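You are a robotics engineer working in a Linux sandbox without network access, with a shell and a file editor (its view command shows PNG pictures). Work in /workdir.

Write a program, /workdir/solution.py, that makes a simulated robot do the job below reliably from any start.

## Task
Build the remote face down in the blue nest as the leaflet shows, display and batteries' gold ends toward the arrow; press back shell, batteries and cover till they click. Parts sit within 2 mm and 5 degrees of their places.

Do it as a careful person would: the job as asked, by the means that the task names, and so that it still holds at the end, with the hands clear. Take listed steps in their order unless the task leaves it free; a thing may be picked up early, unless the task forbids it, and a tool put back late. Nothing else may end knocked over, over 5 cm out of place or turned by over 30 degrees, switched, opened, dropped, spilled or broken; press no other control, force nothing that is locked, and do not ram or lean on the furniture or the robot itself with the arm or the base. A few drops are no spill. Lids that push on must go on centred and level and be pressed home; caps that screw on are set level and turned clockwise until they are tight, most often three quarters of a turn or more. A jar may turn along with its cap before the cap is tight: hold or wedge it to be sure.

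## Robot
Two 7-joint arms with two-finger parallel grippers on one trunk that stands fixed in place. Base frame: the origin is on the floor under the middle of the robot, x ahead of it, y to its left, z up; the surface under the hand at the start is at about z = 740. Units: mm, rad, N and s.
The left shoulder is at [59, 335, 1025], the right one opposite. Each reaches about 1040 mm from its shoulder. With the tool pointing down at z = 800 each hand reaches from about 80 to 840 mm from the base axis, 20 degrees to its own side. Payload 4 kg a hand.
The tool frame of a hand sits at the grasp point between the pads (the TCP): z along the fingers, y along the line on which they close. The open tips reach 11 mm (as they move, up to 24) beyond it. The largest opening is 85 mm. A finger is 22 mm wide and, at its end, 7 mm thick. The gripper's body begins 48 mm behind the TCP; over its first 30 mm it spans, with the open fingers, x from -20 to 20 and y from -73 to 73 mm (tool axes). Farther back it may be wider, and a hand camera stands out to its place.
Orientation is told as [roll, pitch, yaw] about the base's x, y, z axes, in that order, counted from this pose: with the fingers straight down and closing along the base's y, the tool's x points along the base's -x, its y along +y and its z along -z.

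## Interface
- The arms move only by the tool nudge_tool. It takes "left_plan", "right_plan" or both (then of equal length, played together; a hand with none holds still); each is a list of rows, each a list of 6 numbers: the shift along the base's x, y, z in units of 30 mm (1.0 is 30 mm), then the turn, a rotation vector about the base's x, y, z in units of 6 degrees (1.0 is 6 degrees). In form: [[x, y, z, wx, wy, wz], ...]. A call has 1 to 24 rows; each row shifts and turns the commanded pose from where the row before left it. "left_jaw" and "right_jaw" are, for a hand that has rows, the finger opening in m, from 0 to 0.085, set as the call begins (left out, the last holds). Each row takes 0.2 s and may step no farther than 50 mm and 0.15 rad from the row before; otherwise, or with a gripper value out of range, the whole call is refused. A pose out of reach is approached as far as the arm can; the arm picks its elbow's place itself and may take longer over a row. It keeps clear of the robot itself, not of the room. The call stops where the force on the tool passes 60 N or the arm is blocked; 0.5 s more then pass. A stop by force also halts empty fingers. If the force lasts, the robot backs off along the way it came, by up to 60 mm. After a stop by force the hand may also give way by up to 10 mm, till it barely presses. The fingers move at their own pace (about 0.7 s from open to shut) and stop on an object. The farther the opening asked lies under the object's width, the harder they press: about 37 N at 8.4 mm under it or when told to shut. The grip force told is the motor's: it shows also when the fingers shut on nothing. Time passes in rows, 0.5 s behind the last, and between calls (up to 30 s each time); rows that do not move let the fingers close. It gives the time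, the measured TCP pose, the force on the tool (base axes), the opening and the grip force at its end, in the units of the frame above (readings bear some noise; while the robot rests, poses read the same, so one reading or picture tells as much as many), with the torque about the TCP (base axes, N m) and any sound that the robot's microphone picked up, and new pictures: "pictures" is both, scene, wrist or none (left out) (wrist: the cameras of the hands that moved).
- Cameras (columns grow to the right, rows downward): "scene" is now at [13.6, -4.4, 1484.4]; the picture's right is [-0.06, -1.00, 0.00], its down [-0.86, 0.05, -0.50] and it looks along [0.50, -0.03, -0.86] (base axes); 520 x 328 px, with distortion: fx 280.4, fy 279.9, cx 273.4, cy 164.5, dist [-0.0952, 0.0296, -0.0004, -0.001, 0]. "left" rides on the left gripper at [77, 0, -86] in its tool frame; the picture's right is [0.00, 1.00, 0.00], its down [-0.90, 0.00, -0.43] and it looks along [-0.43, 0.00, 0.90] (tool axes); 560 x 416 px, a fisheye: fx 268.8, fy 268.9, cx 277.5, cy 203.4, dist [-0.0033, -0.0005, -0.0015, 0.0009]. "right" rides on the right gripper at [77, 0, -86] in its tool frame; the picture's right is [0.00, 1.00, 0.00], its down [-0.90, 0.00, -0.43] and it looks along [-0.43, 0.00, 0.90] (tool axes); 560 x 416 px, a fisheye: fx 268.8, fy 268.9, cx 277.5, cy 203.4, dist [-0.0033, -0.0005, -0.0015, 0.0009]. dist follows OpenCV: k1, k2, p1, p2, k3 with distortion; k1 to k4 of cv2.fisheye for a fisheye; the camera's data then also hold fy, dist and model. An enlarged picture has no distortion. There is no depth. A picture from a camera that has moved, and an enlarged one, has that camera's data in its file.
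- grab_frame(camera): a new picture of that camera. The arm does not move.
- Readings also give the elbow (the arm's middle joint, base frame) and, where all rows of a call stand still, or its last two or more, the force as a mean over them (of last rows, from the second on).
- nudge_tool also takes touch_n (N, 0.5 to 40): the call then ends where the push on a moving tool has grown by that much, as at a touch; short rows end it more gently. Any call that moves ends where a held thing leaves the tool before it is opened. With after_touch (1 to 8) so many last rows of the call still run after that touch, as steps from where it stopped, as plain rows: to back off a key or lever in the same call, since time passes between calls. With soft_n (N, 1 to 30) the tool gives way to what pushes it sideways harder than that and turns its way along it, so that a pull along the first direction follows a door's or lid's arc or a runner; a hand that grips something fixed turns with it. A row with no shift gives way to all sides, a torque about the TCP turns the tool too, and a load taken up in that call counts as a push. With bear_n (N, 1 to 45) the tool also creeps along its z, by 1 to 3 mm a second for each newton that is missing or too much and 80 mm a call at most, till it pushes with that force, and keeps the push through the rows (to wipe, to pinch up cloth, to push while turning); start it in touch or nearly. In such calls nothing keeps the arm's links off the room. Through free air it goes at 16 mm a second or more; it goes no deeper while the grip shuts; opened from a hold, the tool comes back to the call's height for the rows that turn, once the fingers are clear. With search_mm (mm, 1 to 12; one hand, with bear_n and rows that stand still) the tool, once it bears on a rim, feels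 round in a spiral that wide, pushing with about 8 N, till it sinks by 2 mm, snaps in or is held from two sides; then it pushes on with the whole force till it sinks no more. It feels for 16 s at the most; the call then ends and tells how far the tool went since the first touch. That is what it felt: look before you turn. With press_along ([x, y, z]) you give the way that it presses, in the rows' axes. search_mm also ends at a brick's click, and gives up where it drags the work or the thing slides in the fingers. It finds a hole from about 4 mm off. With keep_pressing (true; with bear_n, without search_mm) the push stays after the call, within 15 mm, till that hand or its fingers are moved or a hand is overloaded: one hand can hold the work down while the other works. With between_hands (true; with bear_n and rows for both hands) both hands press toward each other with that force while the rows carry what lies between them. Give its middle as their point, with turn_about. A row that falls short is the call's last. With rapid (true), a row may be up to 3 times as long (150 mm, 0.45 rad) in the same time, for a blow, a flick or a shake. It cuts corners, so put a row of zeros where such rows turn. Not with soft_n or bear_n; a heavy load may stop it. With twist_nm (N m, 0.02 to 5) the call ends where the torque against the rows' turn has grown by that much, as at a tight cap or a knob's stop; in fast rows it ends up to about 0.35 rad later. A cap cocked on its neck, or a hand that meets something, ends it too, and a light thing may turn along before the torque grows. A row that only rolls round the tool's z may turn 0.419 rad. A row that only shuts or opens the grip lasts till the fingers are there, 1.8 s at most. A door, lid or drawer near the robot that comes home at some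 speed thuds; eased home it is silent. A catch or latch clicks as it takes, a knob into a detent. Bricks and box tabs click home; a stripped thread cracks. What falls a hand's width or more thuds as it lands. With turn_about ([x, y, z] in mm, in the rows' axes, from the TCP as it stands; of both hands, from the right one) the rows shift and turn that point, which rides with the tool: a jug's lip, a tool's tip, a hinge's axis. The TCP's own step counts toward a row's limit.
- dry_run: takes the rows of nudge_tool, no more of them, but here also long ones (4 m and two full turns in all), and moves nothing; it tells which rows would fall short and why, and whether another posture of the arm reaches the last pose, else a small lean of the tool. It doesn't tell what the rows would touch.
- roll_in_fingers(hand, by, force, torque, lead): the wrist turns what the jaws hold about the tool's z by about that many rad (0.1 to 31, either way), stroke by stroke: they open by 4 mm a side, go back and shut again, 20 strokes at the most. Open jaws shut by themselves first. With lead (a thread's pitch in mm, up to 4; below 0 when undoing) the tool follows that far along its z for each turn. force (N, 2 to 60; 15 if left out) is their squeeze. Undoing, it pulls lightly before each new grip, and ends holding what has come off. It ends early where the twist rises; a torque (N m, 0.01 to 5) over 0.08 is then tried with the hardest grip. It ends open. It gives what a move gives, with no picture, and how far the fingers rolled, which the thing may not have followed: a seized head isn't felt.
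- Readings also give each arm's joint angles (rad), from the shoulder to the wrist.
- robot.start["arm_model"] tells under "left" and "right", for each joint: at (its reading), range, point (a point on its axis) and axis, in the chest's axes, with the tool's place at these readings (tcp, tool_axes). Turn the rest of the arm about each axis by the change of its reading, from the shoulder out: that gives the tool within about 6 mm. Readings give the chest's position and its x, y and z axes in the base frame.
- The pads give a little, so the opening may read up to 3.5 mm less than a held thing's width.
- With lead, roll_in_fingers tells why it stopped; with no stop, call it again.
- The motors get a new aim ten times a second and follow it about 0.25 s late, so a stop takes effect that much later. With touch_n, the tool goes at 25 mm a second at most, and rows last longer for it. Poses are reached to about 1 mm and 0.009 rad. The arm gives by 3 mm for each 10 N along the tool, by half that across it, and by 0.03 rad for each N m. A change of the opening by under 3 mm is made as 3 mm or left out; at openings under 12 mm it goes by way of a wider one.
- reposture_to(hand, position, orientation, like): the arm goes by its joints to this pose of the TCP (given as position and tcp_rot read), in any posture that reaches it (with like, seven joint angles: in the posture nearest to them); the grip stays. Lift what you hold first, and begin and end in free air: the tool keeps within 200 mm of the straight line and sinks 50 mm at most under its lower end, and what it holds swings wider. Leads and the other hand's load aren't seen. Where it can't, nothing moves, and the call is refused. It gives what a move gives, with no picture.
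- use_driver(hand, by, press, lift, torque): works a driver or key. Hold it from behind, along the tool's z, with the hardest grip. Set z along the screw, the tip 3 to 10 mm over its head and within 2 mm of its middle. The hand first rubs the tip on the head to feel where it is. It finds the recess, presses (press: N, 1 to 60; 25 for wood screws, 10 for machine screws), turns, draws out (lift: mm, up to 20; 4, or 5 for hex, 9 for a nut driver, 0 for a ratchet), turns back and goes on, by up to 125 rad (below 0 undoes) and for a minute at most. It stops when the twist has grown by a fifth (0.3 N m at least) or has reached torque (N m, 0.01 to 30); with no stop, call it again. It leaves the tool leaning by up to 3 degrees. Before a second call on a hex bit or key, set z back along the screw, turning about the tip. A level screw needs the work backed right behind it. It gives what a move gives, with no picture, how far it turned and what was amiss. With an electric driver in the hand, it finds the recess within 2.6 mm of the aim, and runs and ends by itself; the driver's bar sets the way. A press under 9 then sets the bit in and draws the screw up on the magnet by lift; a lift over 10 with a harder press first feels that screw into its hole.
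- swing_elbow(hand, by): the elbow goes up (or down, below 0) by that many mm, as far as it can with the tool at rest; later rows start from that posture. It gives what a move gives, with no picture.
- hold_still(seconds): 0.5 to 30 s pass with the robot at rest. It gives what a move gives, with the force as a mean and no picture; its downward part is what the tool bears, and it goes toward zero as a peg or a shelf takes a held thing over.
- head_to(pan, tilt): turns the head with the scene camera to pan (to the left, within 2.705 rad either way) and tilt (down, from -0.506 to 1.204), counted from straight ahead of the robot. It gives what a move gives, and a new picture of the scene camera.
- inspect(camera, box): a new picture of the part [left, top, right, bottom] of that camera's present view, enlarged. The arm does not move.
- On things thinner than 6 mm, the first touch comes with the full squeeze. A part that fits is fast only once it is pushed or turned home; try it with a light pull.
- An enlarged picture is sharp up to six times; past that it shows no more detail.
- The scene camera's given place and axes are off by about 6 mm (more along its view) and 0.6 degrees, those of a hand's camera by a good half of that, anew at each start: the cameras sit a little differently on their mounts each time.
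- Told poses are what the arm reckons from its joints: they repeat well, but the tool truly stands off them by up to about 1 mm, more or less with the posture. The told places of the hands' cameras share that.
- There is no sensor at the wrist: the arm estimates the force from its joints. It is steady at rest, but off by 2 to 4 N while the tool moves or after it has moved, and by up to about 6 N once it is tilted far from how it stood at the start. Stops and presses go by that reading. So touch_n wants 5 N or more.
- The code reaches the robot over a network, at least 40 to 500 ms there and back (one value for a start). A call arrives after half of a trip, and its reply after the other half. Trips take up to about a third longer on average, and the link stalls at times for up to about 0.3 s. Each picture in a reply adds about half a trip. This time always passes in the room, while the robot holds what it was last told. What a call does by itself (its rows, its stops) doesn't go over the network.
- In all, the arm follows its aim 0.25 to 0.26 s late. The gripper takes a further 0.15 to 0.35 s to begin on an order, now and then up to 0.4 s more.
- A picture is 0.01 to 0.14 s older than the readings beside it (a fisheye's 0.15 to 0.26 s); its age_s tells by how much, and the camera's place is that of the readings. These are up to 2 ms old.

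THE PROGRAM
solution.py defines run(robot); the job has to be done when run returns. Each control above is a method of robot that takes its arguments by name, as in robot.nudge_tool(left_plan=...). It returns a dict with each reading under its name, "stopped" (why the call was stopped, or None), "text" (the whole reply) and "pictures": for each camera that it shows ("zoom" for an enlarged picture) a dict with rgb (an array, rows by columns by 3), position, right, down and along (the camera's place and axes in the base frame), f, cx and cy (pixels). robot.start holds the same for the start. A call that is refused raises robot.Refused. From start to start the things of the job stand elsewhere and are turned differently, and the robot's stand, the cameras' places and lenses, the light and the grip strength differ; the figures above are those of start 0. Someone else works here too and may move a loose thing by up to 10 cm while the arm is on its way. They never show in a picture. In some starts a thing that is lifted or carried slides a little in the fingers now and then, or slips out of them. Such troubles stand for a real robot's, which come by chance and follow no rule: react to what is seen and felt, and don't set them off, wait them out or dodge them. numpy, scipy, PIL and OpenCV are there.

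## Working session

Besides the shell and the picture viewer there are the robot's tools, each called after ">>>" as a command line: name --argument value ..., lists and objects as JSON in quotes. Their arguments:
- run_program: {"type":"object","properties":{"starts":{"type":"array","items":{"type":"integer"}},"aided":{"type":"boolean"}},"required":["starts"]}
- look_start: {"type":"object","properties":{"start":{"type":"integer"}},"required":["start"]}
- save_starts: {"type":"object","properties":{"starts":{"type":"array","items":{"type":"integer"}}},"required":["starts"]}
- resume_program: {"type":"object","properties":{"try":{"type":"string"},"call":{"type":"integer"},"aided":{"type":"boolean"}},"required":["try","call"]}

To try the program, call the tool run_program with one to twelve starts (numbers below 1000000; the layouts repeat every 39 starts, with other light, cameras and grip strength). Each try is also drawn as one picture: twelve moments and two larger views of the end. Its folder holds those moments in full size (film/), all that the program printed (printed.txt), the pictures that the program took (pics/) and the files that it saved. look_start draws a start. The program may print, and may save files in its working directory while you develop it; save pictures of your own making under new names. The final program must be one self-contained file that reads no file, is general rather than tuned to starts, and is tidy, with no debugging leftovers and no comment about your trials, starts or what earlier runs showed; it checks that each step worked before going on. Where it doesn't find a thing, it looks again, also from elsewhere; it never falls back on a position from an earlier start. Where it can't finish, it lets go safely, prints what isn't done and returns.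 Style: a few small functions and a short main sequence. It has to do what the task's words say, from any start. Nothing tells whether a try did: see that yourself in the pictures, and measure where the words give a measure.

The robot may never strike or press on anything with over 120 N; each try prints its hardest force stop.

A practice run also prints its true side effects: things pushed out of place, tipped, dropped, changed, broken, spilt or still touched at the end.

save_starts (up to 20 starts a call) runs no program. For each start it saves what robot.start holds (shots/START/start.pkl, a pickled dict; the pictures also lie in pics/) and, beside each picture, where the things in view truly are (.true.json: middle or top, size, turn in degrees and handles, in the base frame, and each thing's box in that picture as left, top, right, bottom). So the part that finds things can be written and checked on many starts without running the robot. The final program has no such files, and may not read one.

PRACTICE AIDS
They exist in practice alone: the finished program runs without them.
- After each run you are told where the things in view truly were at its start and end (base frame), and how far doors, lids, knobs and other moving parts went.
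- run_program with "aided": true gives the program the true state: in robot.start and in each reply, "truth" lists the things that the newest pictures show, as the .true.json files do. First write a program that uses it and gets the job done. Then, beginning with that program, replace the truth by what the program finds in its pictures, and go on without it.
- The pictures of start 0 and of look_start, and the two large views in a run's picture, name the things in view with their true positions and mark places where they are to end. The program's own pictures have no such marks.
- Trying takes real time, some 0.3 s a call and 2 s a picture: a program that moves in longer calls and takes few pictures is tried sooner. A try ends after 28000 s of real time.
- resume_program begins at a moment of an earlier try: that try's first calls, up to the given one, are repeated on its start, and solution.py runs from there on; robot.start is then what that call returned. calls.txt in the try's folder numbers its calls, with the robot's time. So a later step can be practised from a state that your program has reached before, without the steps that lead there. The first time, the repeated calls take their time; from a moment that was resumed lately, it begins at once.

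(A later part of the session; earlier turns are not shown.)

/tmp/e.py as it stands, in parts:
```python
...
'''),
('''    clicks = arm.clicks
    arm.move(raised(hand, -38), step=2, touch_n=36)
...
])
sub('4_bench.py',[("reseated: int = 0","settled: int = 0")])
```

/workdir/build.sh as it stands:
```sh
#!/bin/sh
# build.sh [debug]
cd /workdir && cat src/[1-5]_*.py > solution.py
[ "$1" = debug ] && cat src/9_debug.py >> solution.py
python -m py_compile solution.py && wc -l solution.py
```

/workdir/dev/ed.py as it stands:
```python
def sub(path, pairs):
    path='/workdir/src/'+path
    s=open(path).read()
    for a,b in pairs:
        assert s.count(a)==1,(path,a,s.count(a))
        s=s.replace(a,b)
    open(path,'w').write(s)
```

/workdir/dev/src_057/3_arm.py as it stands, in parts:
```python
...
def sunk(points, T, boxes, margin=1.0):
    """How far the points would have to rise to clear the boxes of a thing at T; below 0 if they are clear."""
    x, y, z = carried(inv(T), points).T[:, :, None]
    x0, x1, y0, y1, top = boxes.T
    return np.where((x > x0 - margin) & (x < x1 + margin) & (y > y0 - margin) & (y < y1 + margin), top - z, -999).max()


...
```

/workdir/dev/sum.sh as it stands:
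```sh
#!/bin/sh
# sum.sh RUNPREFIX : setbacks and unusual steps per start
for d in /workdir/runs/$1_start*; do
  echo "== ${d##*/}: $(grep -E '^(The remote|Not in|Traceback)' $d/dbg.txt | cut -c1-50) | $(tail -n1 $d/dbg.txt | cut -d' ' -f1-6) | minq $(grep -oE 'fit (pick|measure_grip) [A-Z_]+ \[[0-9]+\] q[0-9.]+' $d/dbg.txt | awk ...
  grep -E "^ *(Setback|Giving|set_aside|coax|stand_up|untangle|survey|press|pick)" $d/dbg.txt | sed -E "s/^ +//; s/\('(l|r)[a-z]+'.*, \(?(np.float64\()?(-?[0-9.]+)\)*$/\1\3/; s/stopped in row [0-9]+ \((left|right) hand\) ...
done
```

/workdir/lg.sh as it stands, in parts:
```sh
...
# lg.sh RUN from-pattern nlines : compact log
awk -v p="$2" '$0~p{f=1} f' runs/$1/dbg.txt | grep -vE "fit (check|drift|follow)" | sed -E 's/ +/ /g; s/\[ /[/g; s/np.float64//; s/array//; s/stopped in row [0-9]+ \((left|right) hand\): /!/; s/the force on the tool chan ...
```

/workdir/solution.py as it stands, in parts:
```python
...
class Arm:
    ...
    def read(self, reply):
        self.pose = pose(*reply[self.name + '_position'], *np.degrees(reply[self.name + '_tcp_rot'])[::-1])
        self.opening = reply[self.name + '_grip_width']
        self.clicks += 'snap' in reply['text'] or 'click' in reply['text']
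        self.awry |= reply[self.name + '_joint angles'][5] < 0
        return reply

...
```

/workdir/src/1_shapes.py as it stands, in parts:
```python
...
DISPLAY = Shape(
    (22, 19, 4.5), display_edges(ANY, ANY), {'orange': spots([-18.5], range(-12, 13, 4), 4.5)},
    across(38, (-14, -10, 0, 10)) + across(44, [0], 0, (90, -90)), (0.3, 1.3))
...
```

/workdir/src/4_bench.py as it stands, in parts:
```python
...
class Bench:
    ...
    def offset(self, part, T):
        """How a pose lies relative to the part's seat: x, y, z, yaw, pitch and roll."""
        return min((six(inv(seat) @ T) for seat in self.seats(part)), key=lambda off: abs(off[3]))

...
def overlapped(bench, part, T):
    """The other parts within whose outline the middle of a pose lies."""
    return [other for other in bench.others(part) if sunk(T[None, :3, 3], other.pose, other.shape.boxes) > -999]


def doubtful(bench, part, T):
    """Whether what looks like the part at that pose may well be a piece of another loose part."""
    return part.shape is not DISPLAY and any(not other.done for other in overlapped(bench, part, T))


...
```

```bash
cd /workdir && python - <<'E'
s=open('/tmp/e.py').read()
a=s.index("('''    clicks = arm.clicks"); b=s.index("])\nsub('4_bench")
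open('/tmp/e.py','w').write(s[:a]+s[b:])
E
python /tmp/e.py && ./build.sh debug && python -m pyflakes solution.py | head; grep -vE "fit (drift|follow)|unfold|locate" runs/058_start89/dbg.txt | sed -E 's/ +/ /g; s/\[ /[/g; s/np.float64//; s/array//; s/stopped in row [0-9]+ \((left|right) hand\): /!/; s/the force on the tool changed.*/touch/' | cut -c1-140 | awk '/^pick battery/{f=1} f' | grep -v "measure_grip\|check" | head -40
```

```text
1589 solution.py
pick battery cover ('right', ([-0. , 0. , 21.9, -0. , 0. , 0. ]), 50.1, (0.2))
 fit pick COVER [117] q0.96 [-233.3 -128.3 -12. -0.2 0.5 1.2] d [-0.6 0.3 0. 0. -0. 0. ]
 mv r t968 [-232.8 -128.3 9.4 -0. 0.2 1. ] miss [0.4 0.4 0.2] F [1.0, 0.2, 0.6] w 55.9 0.0 
 mv r t970 [-232.7 -128.5 9.3 -0. 0.2 1.5] miss F [0.6, 0.7, 0.2] w 50.4 16.6 
insert 
 mv r t977 [-74.1 -20. 72.1 -152.8 0. 0.3] miss [-28.8 -19.8 7.6] F [-0.5, -1.4, -0.8] w 46.1 0.1 !the held thing left the tool; the command
Setback: the right arm did not get through: !the held thing left the tool; the commanded pose is now the measured one
 => battery cover COVER [45.3 -0.2 15.4 0.1 2.5 -1.8] 
pick battery cover ('left', ([-16.1, -0.2, 28.2, 180. , 12. , 0. ]), 50.1, (74.7))
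 fit pick COVER [120] q0.86 [45.4 -0.4 15.4 0.4 2.5 -1.8] d [0.1 -0.2 -0. 0.3 -0. 0. ]
 mv l t1004 [30.1 -0.4 42.8 -179.2 9.5 1.8] miss [-0.4 -0.6 -0.1] F [0.8, -0.4, 0.0] w 55.9 0.1 
 mv l t1006 [30.8 1.4 43.4 -179. 9.5 1.4] miss F [0.6, 2.6, 1.4] w 46.8 1.9 
 mv l t1008 [30.3 -0.1 43.4 -178.9 9.5 1.9] miss F [0.4, 0.3, -0.2] w 55.9 0.1 
Setback: the grip on the battery cover missed
 => battery cover COVER [-74.8 -37.4 4.2 46.2 -30.4 1.1] 
pick battery cover ('left', ([15.9, 0. , 22.8, 180. , -12. , 0. ]), 50.1, (1.9))
 fit pick COVER [127] q1.00 [-74.9 -37.7 4. 46.5 -30.4 0.9] d [-0.3 -0. 0. 0.2 -0. -0. ]
 mv l t1052 [-73.2 -36.3 29.2 -133.4 18.5 -0.8] miss [0. 0. -0.4] F [0.2, -2.3, 0.9] w 56.4 0.0 
 mv l t1054 [-73.2 -36.3 29.4 -133.4 18.5 -0.8] miss F [0.2, -2.2, 0.9] w 50.9 17.5 
insert 
 mv l t1064 [-29.3 0.5 41. -177.9 -10.5 -1.5] miss [0.3 -0.6 6.2] F [0.8, -1.2, 0.2] w 50.9 16.7 !touch
 mv l t1067 [-29.3 1.2 42.6 -177.9 -10.5 -1.5] miss F [0.7, -1.2, -0.2] w 55.7 0.0 
 => battery cover COVER [-45.2 2. 17.5 0.8 -0. -2. ] off [-0.4 2.3 2.3 0.7 -0. -2. ]
pick battery cover ('left', ([18. , 0. , 21.6, 180. , 0. , 0. ]), 50.1, (1.3))
 fit pick COVER [132] q0.87 [-46. 1.7 17.5 1.1 -0. -2. ] d [-0.8 -0.2 0. 0.3 -0. -0. ]
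 mv l t1082 [-27.9 2.4 36.6 -179.1 -0.1 1.7] miss [0.2 -0.4 -0.3] F [1.3, -0.7, 2.5] w 56.4 0.0 
 mv l t1084 [-28. 2.6 37.4 -179. 0. 2.1] miss F [0.7, -1.6, 1.3] w 50.4 17.4 
insert 
 mv l t1093 [-28. -0.4 40.2 -179.5 1.5 -0.3] miss [0.3 -0.9 6.2] F [1.7, -1.0, 1.0] w 50.4 17.3 !touch
 mv l t1096 [-27.9 1. 41.2 -180. 1.5 -0.3] miss F [1.8, -1.2, 0.0] w 55.7 0.1 
 => battery cover COVER [-45. 0. 16.8 -0.5 -0.3 0.1] off [-0.1 0.3 1.6 -0.6 -0.3 0.1]
press battery cover 
 mv l t1113 [-44.7 0.1 44.8 -180. 0.1 0.1] miss [0.3 0.1 35.6] F [-1.1, -0.7, 2.2] w 0.0 33.7 !touch
 => battery cover COVER [-44.7 0.1 15.5 -0.1 -0.2 -0.7] off [0.1 0.4 0.3 -0.2 -0.2 -0.7]
The remote is built.
cpu 86 MB 441 pictures 139 done ['front shell', 'display', 'keypad', 'infrared window', 'circuit board', 'back shell', 'first battery', 'sec
python3.13: No module named pyflakes
```

```bash
cd /workdir && cat > /tmp/e.py <<'E'
exec(open('dev/ed.py').read())
sub('4_bench.py',[
('''may well be a piece of another loose part."""
    return part.shape is not DISPLAY and any(not other.done for other in overlapped(bench, part, T))
''','''may well be a piece of another part."""
    astray = norm(bench.offset(part, T)[:2]) > 10
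    return part.shape is not DISPLAY and any(not other.done or astray and sunk(T[None, :3, 3], other.pose, other.shape.boxes) > 4
                                             for other in overlapped(bench, part, T))
''')])
E
python /tmp/e.py && ./build.sh debug && python -c "import solution"
```

```text
1591 solution.py
```

>>> run_program --starts '[52,54,56,57,58,59,108]'

```text
start 52: the program ran to its end; ended at 664 s after 348 calls; force stops 0; side effects: none; picture: runs/059_start52/film.png
truly, at the start (base frame, mm): front shell middle [711.0, 171.0, 756.0], turned 116.0 degrees; rubber keypad middle [579.0, 187.0, 747.0], turned -5.0 degrees; display middle [722.0, 272.0, 754.0], turned -99.0 degrees; circuit board middle [547.0, 315.0, 749.0], turned -84.0 degrees; infrared window middle [626.0, -193.0, 749.0], turned -105.0 degrees; back shell middle [531.0, -4.0, 751.0], turned -130.0 degrees; small battery middle [627.0, -156.0, 757.0], turned -90.0 degrees; small battery middle [627.0, -231.0, 757.0], turned -90.0 degrees; battery cover middle [678.0, -368.0, 743.0], turned -127.0 degrees
truly, at the end (base frame, mm): front shell middle [675.0, 60.0, 756.0], turned -90.0 degrees; rubber keypad middle [663.0, 60.0, 754.0], turned -90.0 degrees; display middle [722.0, 60.0, 755.0], turned -89.0 degrees; circuit board middle [675.0, 60.0, 764.0], turned -90.0 degrees; infrared window middle [748.0, 60.0, 759.0], turned -91.0 degrees; back shell middle [675.0, 60.0, 765.0], turned -90.0 degrees; small battery middle [629.0, 49.0, 766.0], turned -91.0 degrees; small battery middle [629.0, 73.0, 766.0], turned -90.0 degrees; battery cover middle [630.0, 60.0, 770.0], turned 90.0 degrees
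The remote is built.

start 54: the program ran to its end; ended at 700 s after 374 calls; force stops 0; side effects: none; picture: runs/059_start54/film.png
truly, at the start (base frame, mm): front shell middle [732.0, 289.0, 758.0], turned -151.0 degrees; rubber keypad middle [634.0, 125.0, 755.0], turned 96.0 degrees; display middle [732.0, 229.0, 754.0], turned -84.0 degrees; circuit board middle [488.0, 233.0, 746.0], turned 137.0 degrees; infrared window middle [699.0, -263.0, 749.0], turned -123.0 degrees; back shell middle [500.0, 45.0, 749.0], turned -80.0 degrees; small battery middle [627.0, -206.0, 757.0], turned -90.0 degrees; small battery middle [627.0, -281.0, 757.0], turned -90.0 degrees; battery cover middle [506.0, -211.0, 743.0], turned -129.0 degrees
truly, at the end (base frame, mm): front shell middle [675.0, 10.0, 756.0], turned -90.0 degrees; rubber keypad middle [662.0, 10.0, 754.0], turned -90.0 degrees; display middle [721.0, 11.0, 755.0], turned -90.0 degrees; circuit board middle [674.0, 11.0, 763.0], turned -90.0 degrees; infrared window middle [748.0, 11.0, 759.0], turned -90.0 degrees; back shell middle [675.0, 10.0, 765.0], turned -90.0 degrees; small battery middle [629.0, -2.0, 766.0], turned -89.0 degrees; small battery middle [629.0, 22.0, 766.0], turned -89.0 degrees; battery cover middle [630.0, 10.0, 770.0], turned -90.0 degrees
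The remote is built.

start 56: the program ran to its end; ended at 706 s after 373 calls; force stops 0; side effects: none; picture: runs/059_start56/film.png
truly, at the start (base frame, mm): front shell middle [722.0, 91.0, 750.0], turned -174.0 degrees; rubber keypad middle [644.0, -24.0, 755.0], turned -177.0 degrees; display middle [678.0, 200.0, 750.0], turned -86.0 degrees; circuit board middle [542.0, 151.0, 757.0], turned -30.0 degrees; infrared window middle [652.0, -319.0, 749.0], turned -108.0 degrees; back shell middle [430.0, -330.0, 749.0], turned -176.0 degrees; small battery middle [577.0, -256.0, 757.0], turned -90.0 degrees; small battery middle [577.0, -331.0, 757.0], turned -90.0 degrees; battery cover middle [735.0, -357.0, 745.0], turned -19.0 degrees
truly, at the end (base frame, mm): front shell middle [625.0, -40.0, 756.0], turned -90.0 degrees; rubber keypad middle [612.0, -40.0, 754.0], turned -90.0 degrees; display middle [671.0, -39.0, 755.0], turned -90.0 degrees; circuit board middle [624.0, -40.0, 764.0], turned -90.0 degrees; infrared window middle [698.0, -40.0, 759.0], turned -90.0 degrees; back shell middle [625.0, -40.0, 765.0], turned -90.0 degrees; small battery middle [579.0, -52.0, 766.0], turned -90.0 degrees; small battery middle [579.0, -28.0, 766.0], turned -89.0 degrees; battery cover middle [580.0, -40.0, 770.0], turned 89.0 degrees
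The remote is built.

start 57: the program ran to its end; ended at 740 s after 336 calls; force stops 0; side effects: none; picture: runs/059_start57/film.png
truly, at the start (base frame, mm): front shell middle [567.0, 179.0, 751.0], turned 140.0 degrees; rubber keypad middle [751.0, 289.0, 753.0], turned 132.0 degrees; display middle [718.0, 322.0, 754.0], turned -91.0 degrees; circuit board middle [640.0, 505.0, 746.0], turned 135.0 degrees; infrared window middle [692.0, -159.0, 749.0], turned -102.0 degrees; back shell middle [647.0, -285.0, 751.0], turned 161.0 degrees; small battery middle [627.0, -106.0, 757.0], turned -90.0 degrees; small battery middle [627.0, -181.0, 757.0], turned -90.0 degrees; battery cover middle [583.0, 15.0, 746.0], turned -176.0 degrees
truly, at the end (base frame, mm): front shell middle [675.0, 110.0, 756.0], turned -90.0 degrees; rubber keypad middle [663.0, 110.0, 754.0], turned -90.0 degrees; display middle [721.0, 110.0, 755.0], turned -90.0 degrees; circuit board middle [674.0, 110.0, 763.0], turned -90.0 degrees; infrared window middle [748.0, 109.0, 759.0], turned -90.0 degrees; back shell middle [675.0, 110.0, 765.0], turned -90.0 degrees; small battery middle [629.0, 98.0, 766.0], turned -91.0 degrees; small battery middle [629.0, 121.0, 766.0], turned -89.0 degrees; battery cover middle [630.0, 109.0, 770.0], turned -90.0 degrees
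The remote is built.

start 58: the program ran to its end; ended at 654 s after 366 calls; force stops 0; side effects: none; picture: runs/059_start58/film.png
truly, at the start (base frame, mm): front shell middle [705.0, 91.0, 756.0], turned -15.0 degrees; rubber keypad middle [520.0, 357.0, 743.0], turned -5.0 degrees; display middle [725.0, 225.0, 754.0], turned -90.0 degrees; circuit board middle [743.0, 316.0, 756.0], turned -134.0 degrees; infrared window middle [698.0, -265.0, 749.0], turned -85.0 degrees; back shell middle [487.0, 36.0, 749.0], turned 0.0 degrees; small battery middle [627.0, -206.0, 757.0], turned -90.0 degrees; small battery middle [627.0, -281.0, 757.0], turned -90.0 degrees; battery cover middle [725.0, -109.0, 747.0], turned -118.0 degrees
truly, at the end (base frame, mm): front shell middle [675.0, 10.0, 756.0], turned -90.0 degrees; rubber keypad middle [662.0, 10.0, 754.0], turned -90.0 degrees; display middle [721.0, 10.0, 755.0], turned -90.0 degrees; circuit board middle [675.0, 10.0, 763.0], turned -90.0 degrees; infrared window middle [748.0, 11.0, 759.0], turned -90.0 degrees; back shell middle [675.0, 10.0, 765.0], turned -90.0 degrees; small battery middle [629.0, -2.0, 766.0], turned -89.0 degrees; small battery middle [629.0, 22.0, 766.0], turned -91.0 degrees; battery cover middle [630.0, 10.0, 770.0], turned -90.0 degrees
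The remote is built.

start 59: the program ran to its end; ended at 695 s after 362 calls; force stops 0; side effects: none; picture: runs/059_start59/film.png
truly, at the start (base frame, mm): front shell middle [727.0, 156.0, 753.0], turned 104.0 degrees; rubber keypad middle [597.0, 203.0, 743.0], turned -169.0 degrees; display middle [775.0, 275.0, 754.0], turned -90.0 degrees; circuit board middle [682.0, 377.0, 757.0], turned 48.0 degrees; infrared window middle [683.0, -101.0, 749.0], turned -70.0 degrees; back shell middle [605.0, -15.0, 751.0], turned 72.0 degrees; small battery middle [677.0, -156.0, 757.0], turned -90.0 degrees; small battery middle [677.0, -231.0, 757.0], turned -90.0 degrees; battery cover middle [600.0, -239.0, 745.0], turned -53.0 degrees
truly, at the end (base frame, mm): front shell middle [725.0, 60.0, 756.0], turned -90.0 degrees; rubber keypad middle [712.0, 60.0, 754.0], turned -90.0 degrees; display middle [770.0, 58.0, 755.0], turned -91.0 degrees; circuit board middle [724.0, 60.0, 764.0], turned -90.0 degrees; infrared window middle [798.0, 60.0, 759.0], turned -90.0 degrees; back shell middle [725.0, 60.0, 765.0], turned -90.0 degrees; small battery middle [679.0, 48.0, 766.0], turned -89.0 degrees; small battery middle [679.0, 72.0, 766.0], turned -91.0 degrees; battery cover middle [680.0, 60.0, 770.0], turned 90.0 degrees
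The remote is built.

start 108: the program ran to its end; ended at 738 s after 403 calls; force stops 0; side effects: none; picture: runs/059_start108/film.png
truly, at the start (base frame, mm): front shell middle [480.0, 251.0, 746.0], turned 148.0 degrees; rubber keypad middle [456.0, 21.0, 743.0], turned 54.0 degrees; display middle [675.0, 275.0, 754.0], turned -90.0 degrees; circuit board middle [615.0, 432.0, 752.0], turned 12.0 degrees; infrared window middle [624.0, -225.0, 749.0], turned -109.0 degrees; back shell middle [625.0, -75.0, 753.0], turned -90.0 degrees; small battery middle [577.0, -156.0, 757.0], turned -90.0 degrees; small battery middle [577.0, -231.0, 757.0], turned -90.0 degrees; battery cover middle [503.0, -163.0, 745.0], turned 24.0 degrees; leaflet middle [854.0, 162.0, 873.0], turned -100.0 degrees
truly, at the end (base frame, mm): front shell middle [625.0, 60.0, 756.0], turned -90.0 degrees; rubber keypad middle [612.0, 60.0, 754.0], turned -90.0 degrees; display middle [670.0, 60.0, 755.0], turned -89.0 degrees; circuit board middle [624.0, 60.0, 763.0], turned -90.0 degrees; infrared window middle [698.0, 60.0, 759.0], turned -90.0 degrees; back shell middle [625.0, 60.0, 765.0], turned -90.0 degrees; small battery middle [579.0, 48.0, 766.0], turned -90.0 degrees; small battery middle [579.0, 72.0, 766.0], turned -89.0 degrees; battery cover middle [580.0, 60.0, 770.0], turned 90.0 degrees
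The remote is built.
```

```bash
cd /workdir && ls && dev/sum.sh 059 160 | head -150
```

```text
__pycache__
build.sh
crop.py
dev
lg.sh
mos.py
pics
refit.py
resid.py
runs
shots
show.py
solution.py
src
start0
truth.py
== 059_start108: The remote is built. | cpu 46 MB 435 pictures 115 | minq q0.73 measure_grip BATTERY
front:l-0.2 display:l0.6 keypad:l-0.0 infrared:r0.2 circuit:l-0.3 back:r0.1 press(back) first:r0.2 press(first) second:r0.3 press(second) battery:r-0.1 press(ba

== 059_start52: The remote is built. | cpu 45 MB 429 pictures 113 | minq q0.66 measure_grip COVER
front:l-0.2 display:l0.1 keypad:l4.8 infrared:l1.1 circuit:l-0.2 back:l0.2 press(back) first:r0.2 press(first) second:r0.3 press(second) battery:r-0.4 press(bat

== 059_start54: The remote is built. | cpu 48 MB 429 pictures 116 | minq q0.47 measure_grip BOARD
untangle(front) set_aside(front) front:l-0.3 front:l1.4 display:l1.8 keypad:l0.4 infrared:r0.2 circuit:l-0.1 back:l0.1 press(back) first:r0.2 press(first) secon

== 059_start56: The remote is built. | cpu 47 MB 433 pictures 114 | minq q0.80 pick BOARD
set_aside(keypad) keypad:r0.2 set_aside(front) front:l10.1 front:l3.9 set_aside(display) display:l0.1 display:l0.3 keypad:r0.2 infrared:r-0.3 circuit:l0.0 back:

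== 059_start57: The remote is built. | cpu 40 MB 425 pictures 103 | minq q0.54 measure_grip WINDOW
front:l0.1 display:l0.0 keypad:l0.8 infrared:l2.0 circuit:l-0.4 back:r0.3 press(back) first:r0.6 press(first) second:r0.6 press(second) battery:l-0.0 press(batt

== 059_start58: The remote is built. | cpu 45 MB 428 pictures 114 | minq q0.72 measure_grip BATTERY
front:l-0.1 display:l0.6 keypad:l-0.4 keypad:l15.6 infrared:r0.2 circuit:l0.1 back:l0.1 press(back) first:r0.2 press(first) second:r0.3 press(second) battery:r0

== 059_start59: The remote is built. | cpu 44 MB 437 pictures 108 | minq q0.62 measure_grip COVER
set_aside(front) front:l0.9 front:l4.6 display:l0.5 keypad:l-0.2 infrared:l1.9 circuit:l0.1 back:l0.2 press(back) first:r0.7 press(first) second:r0.6 press(seco
```

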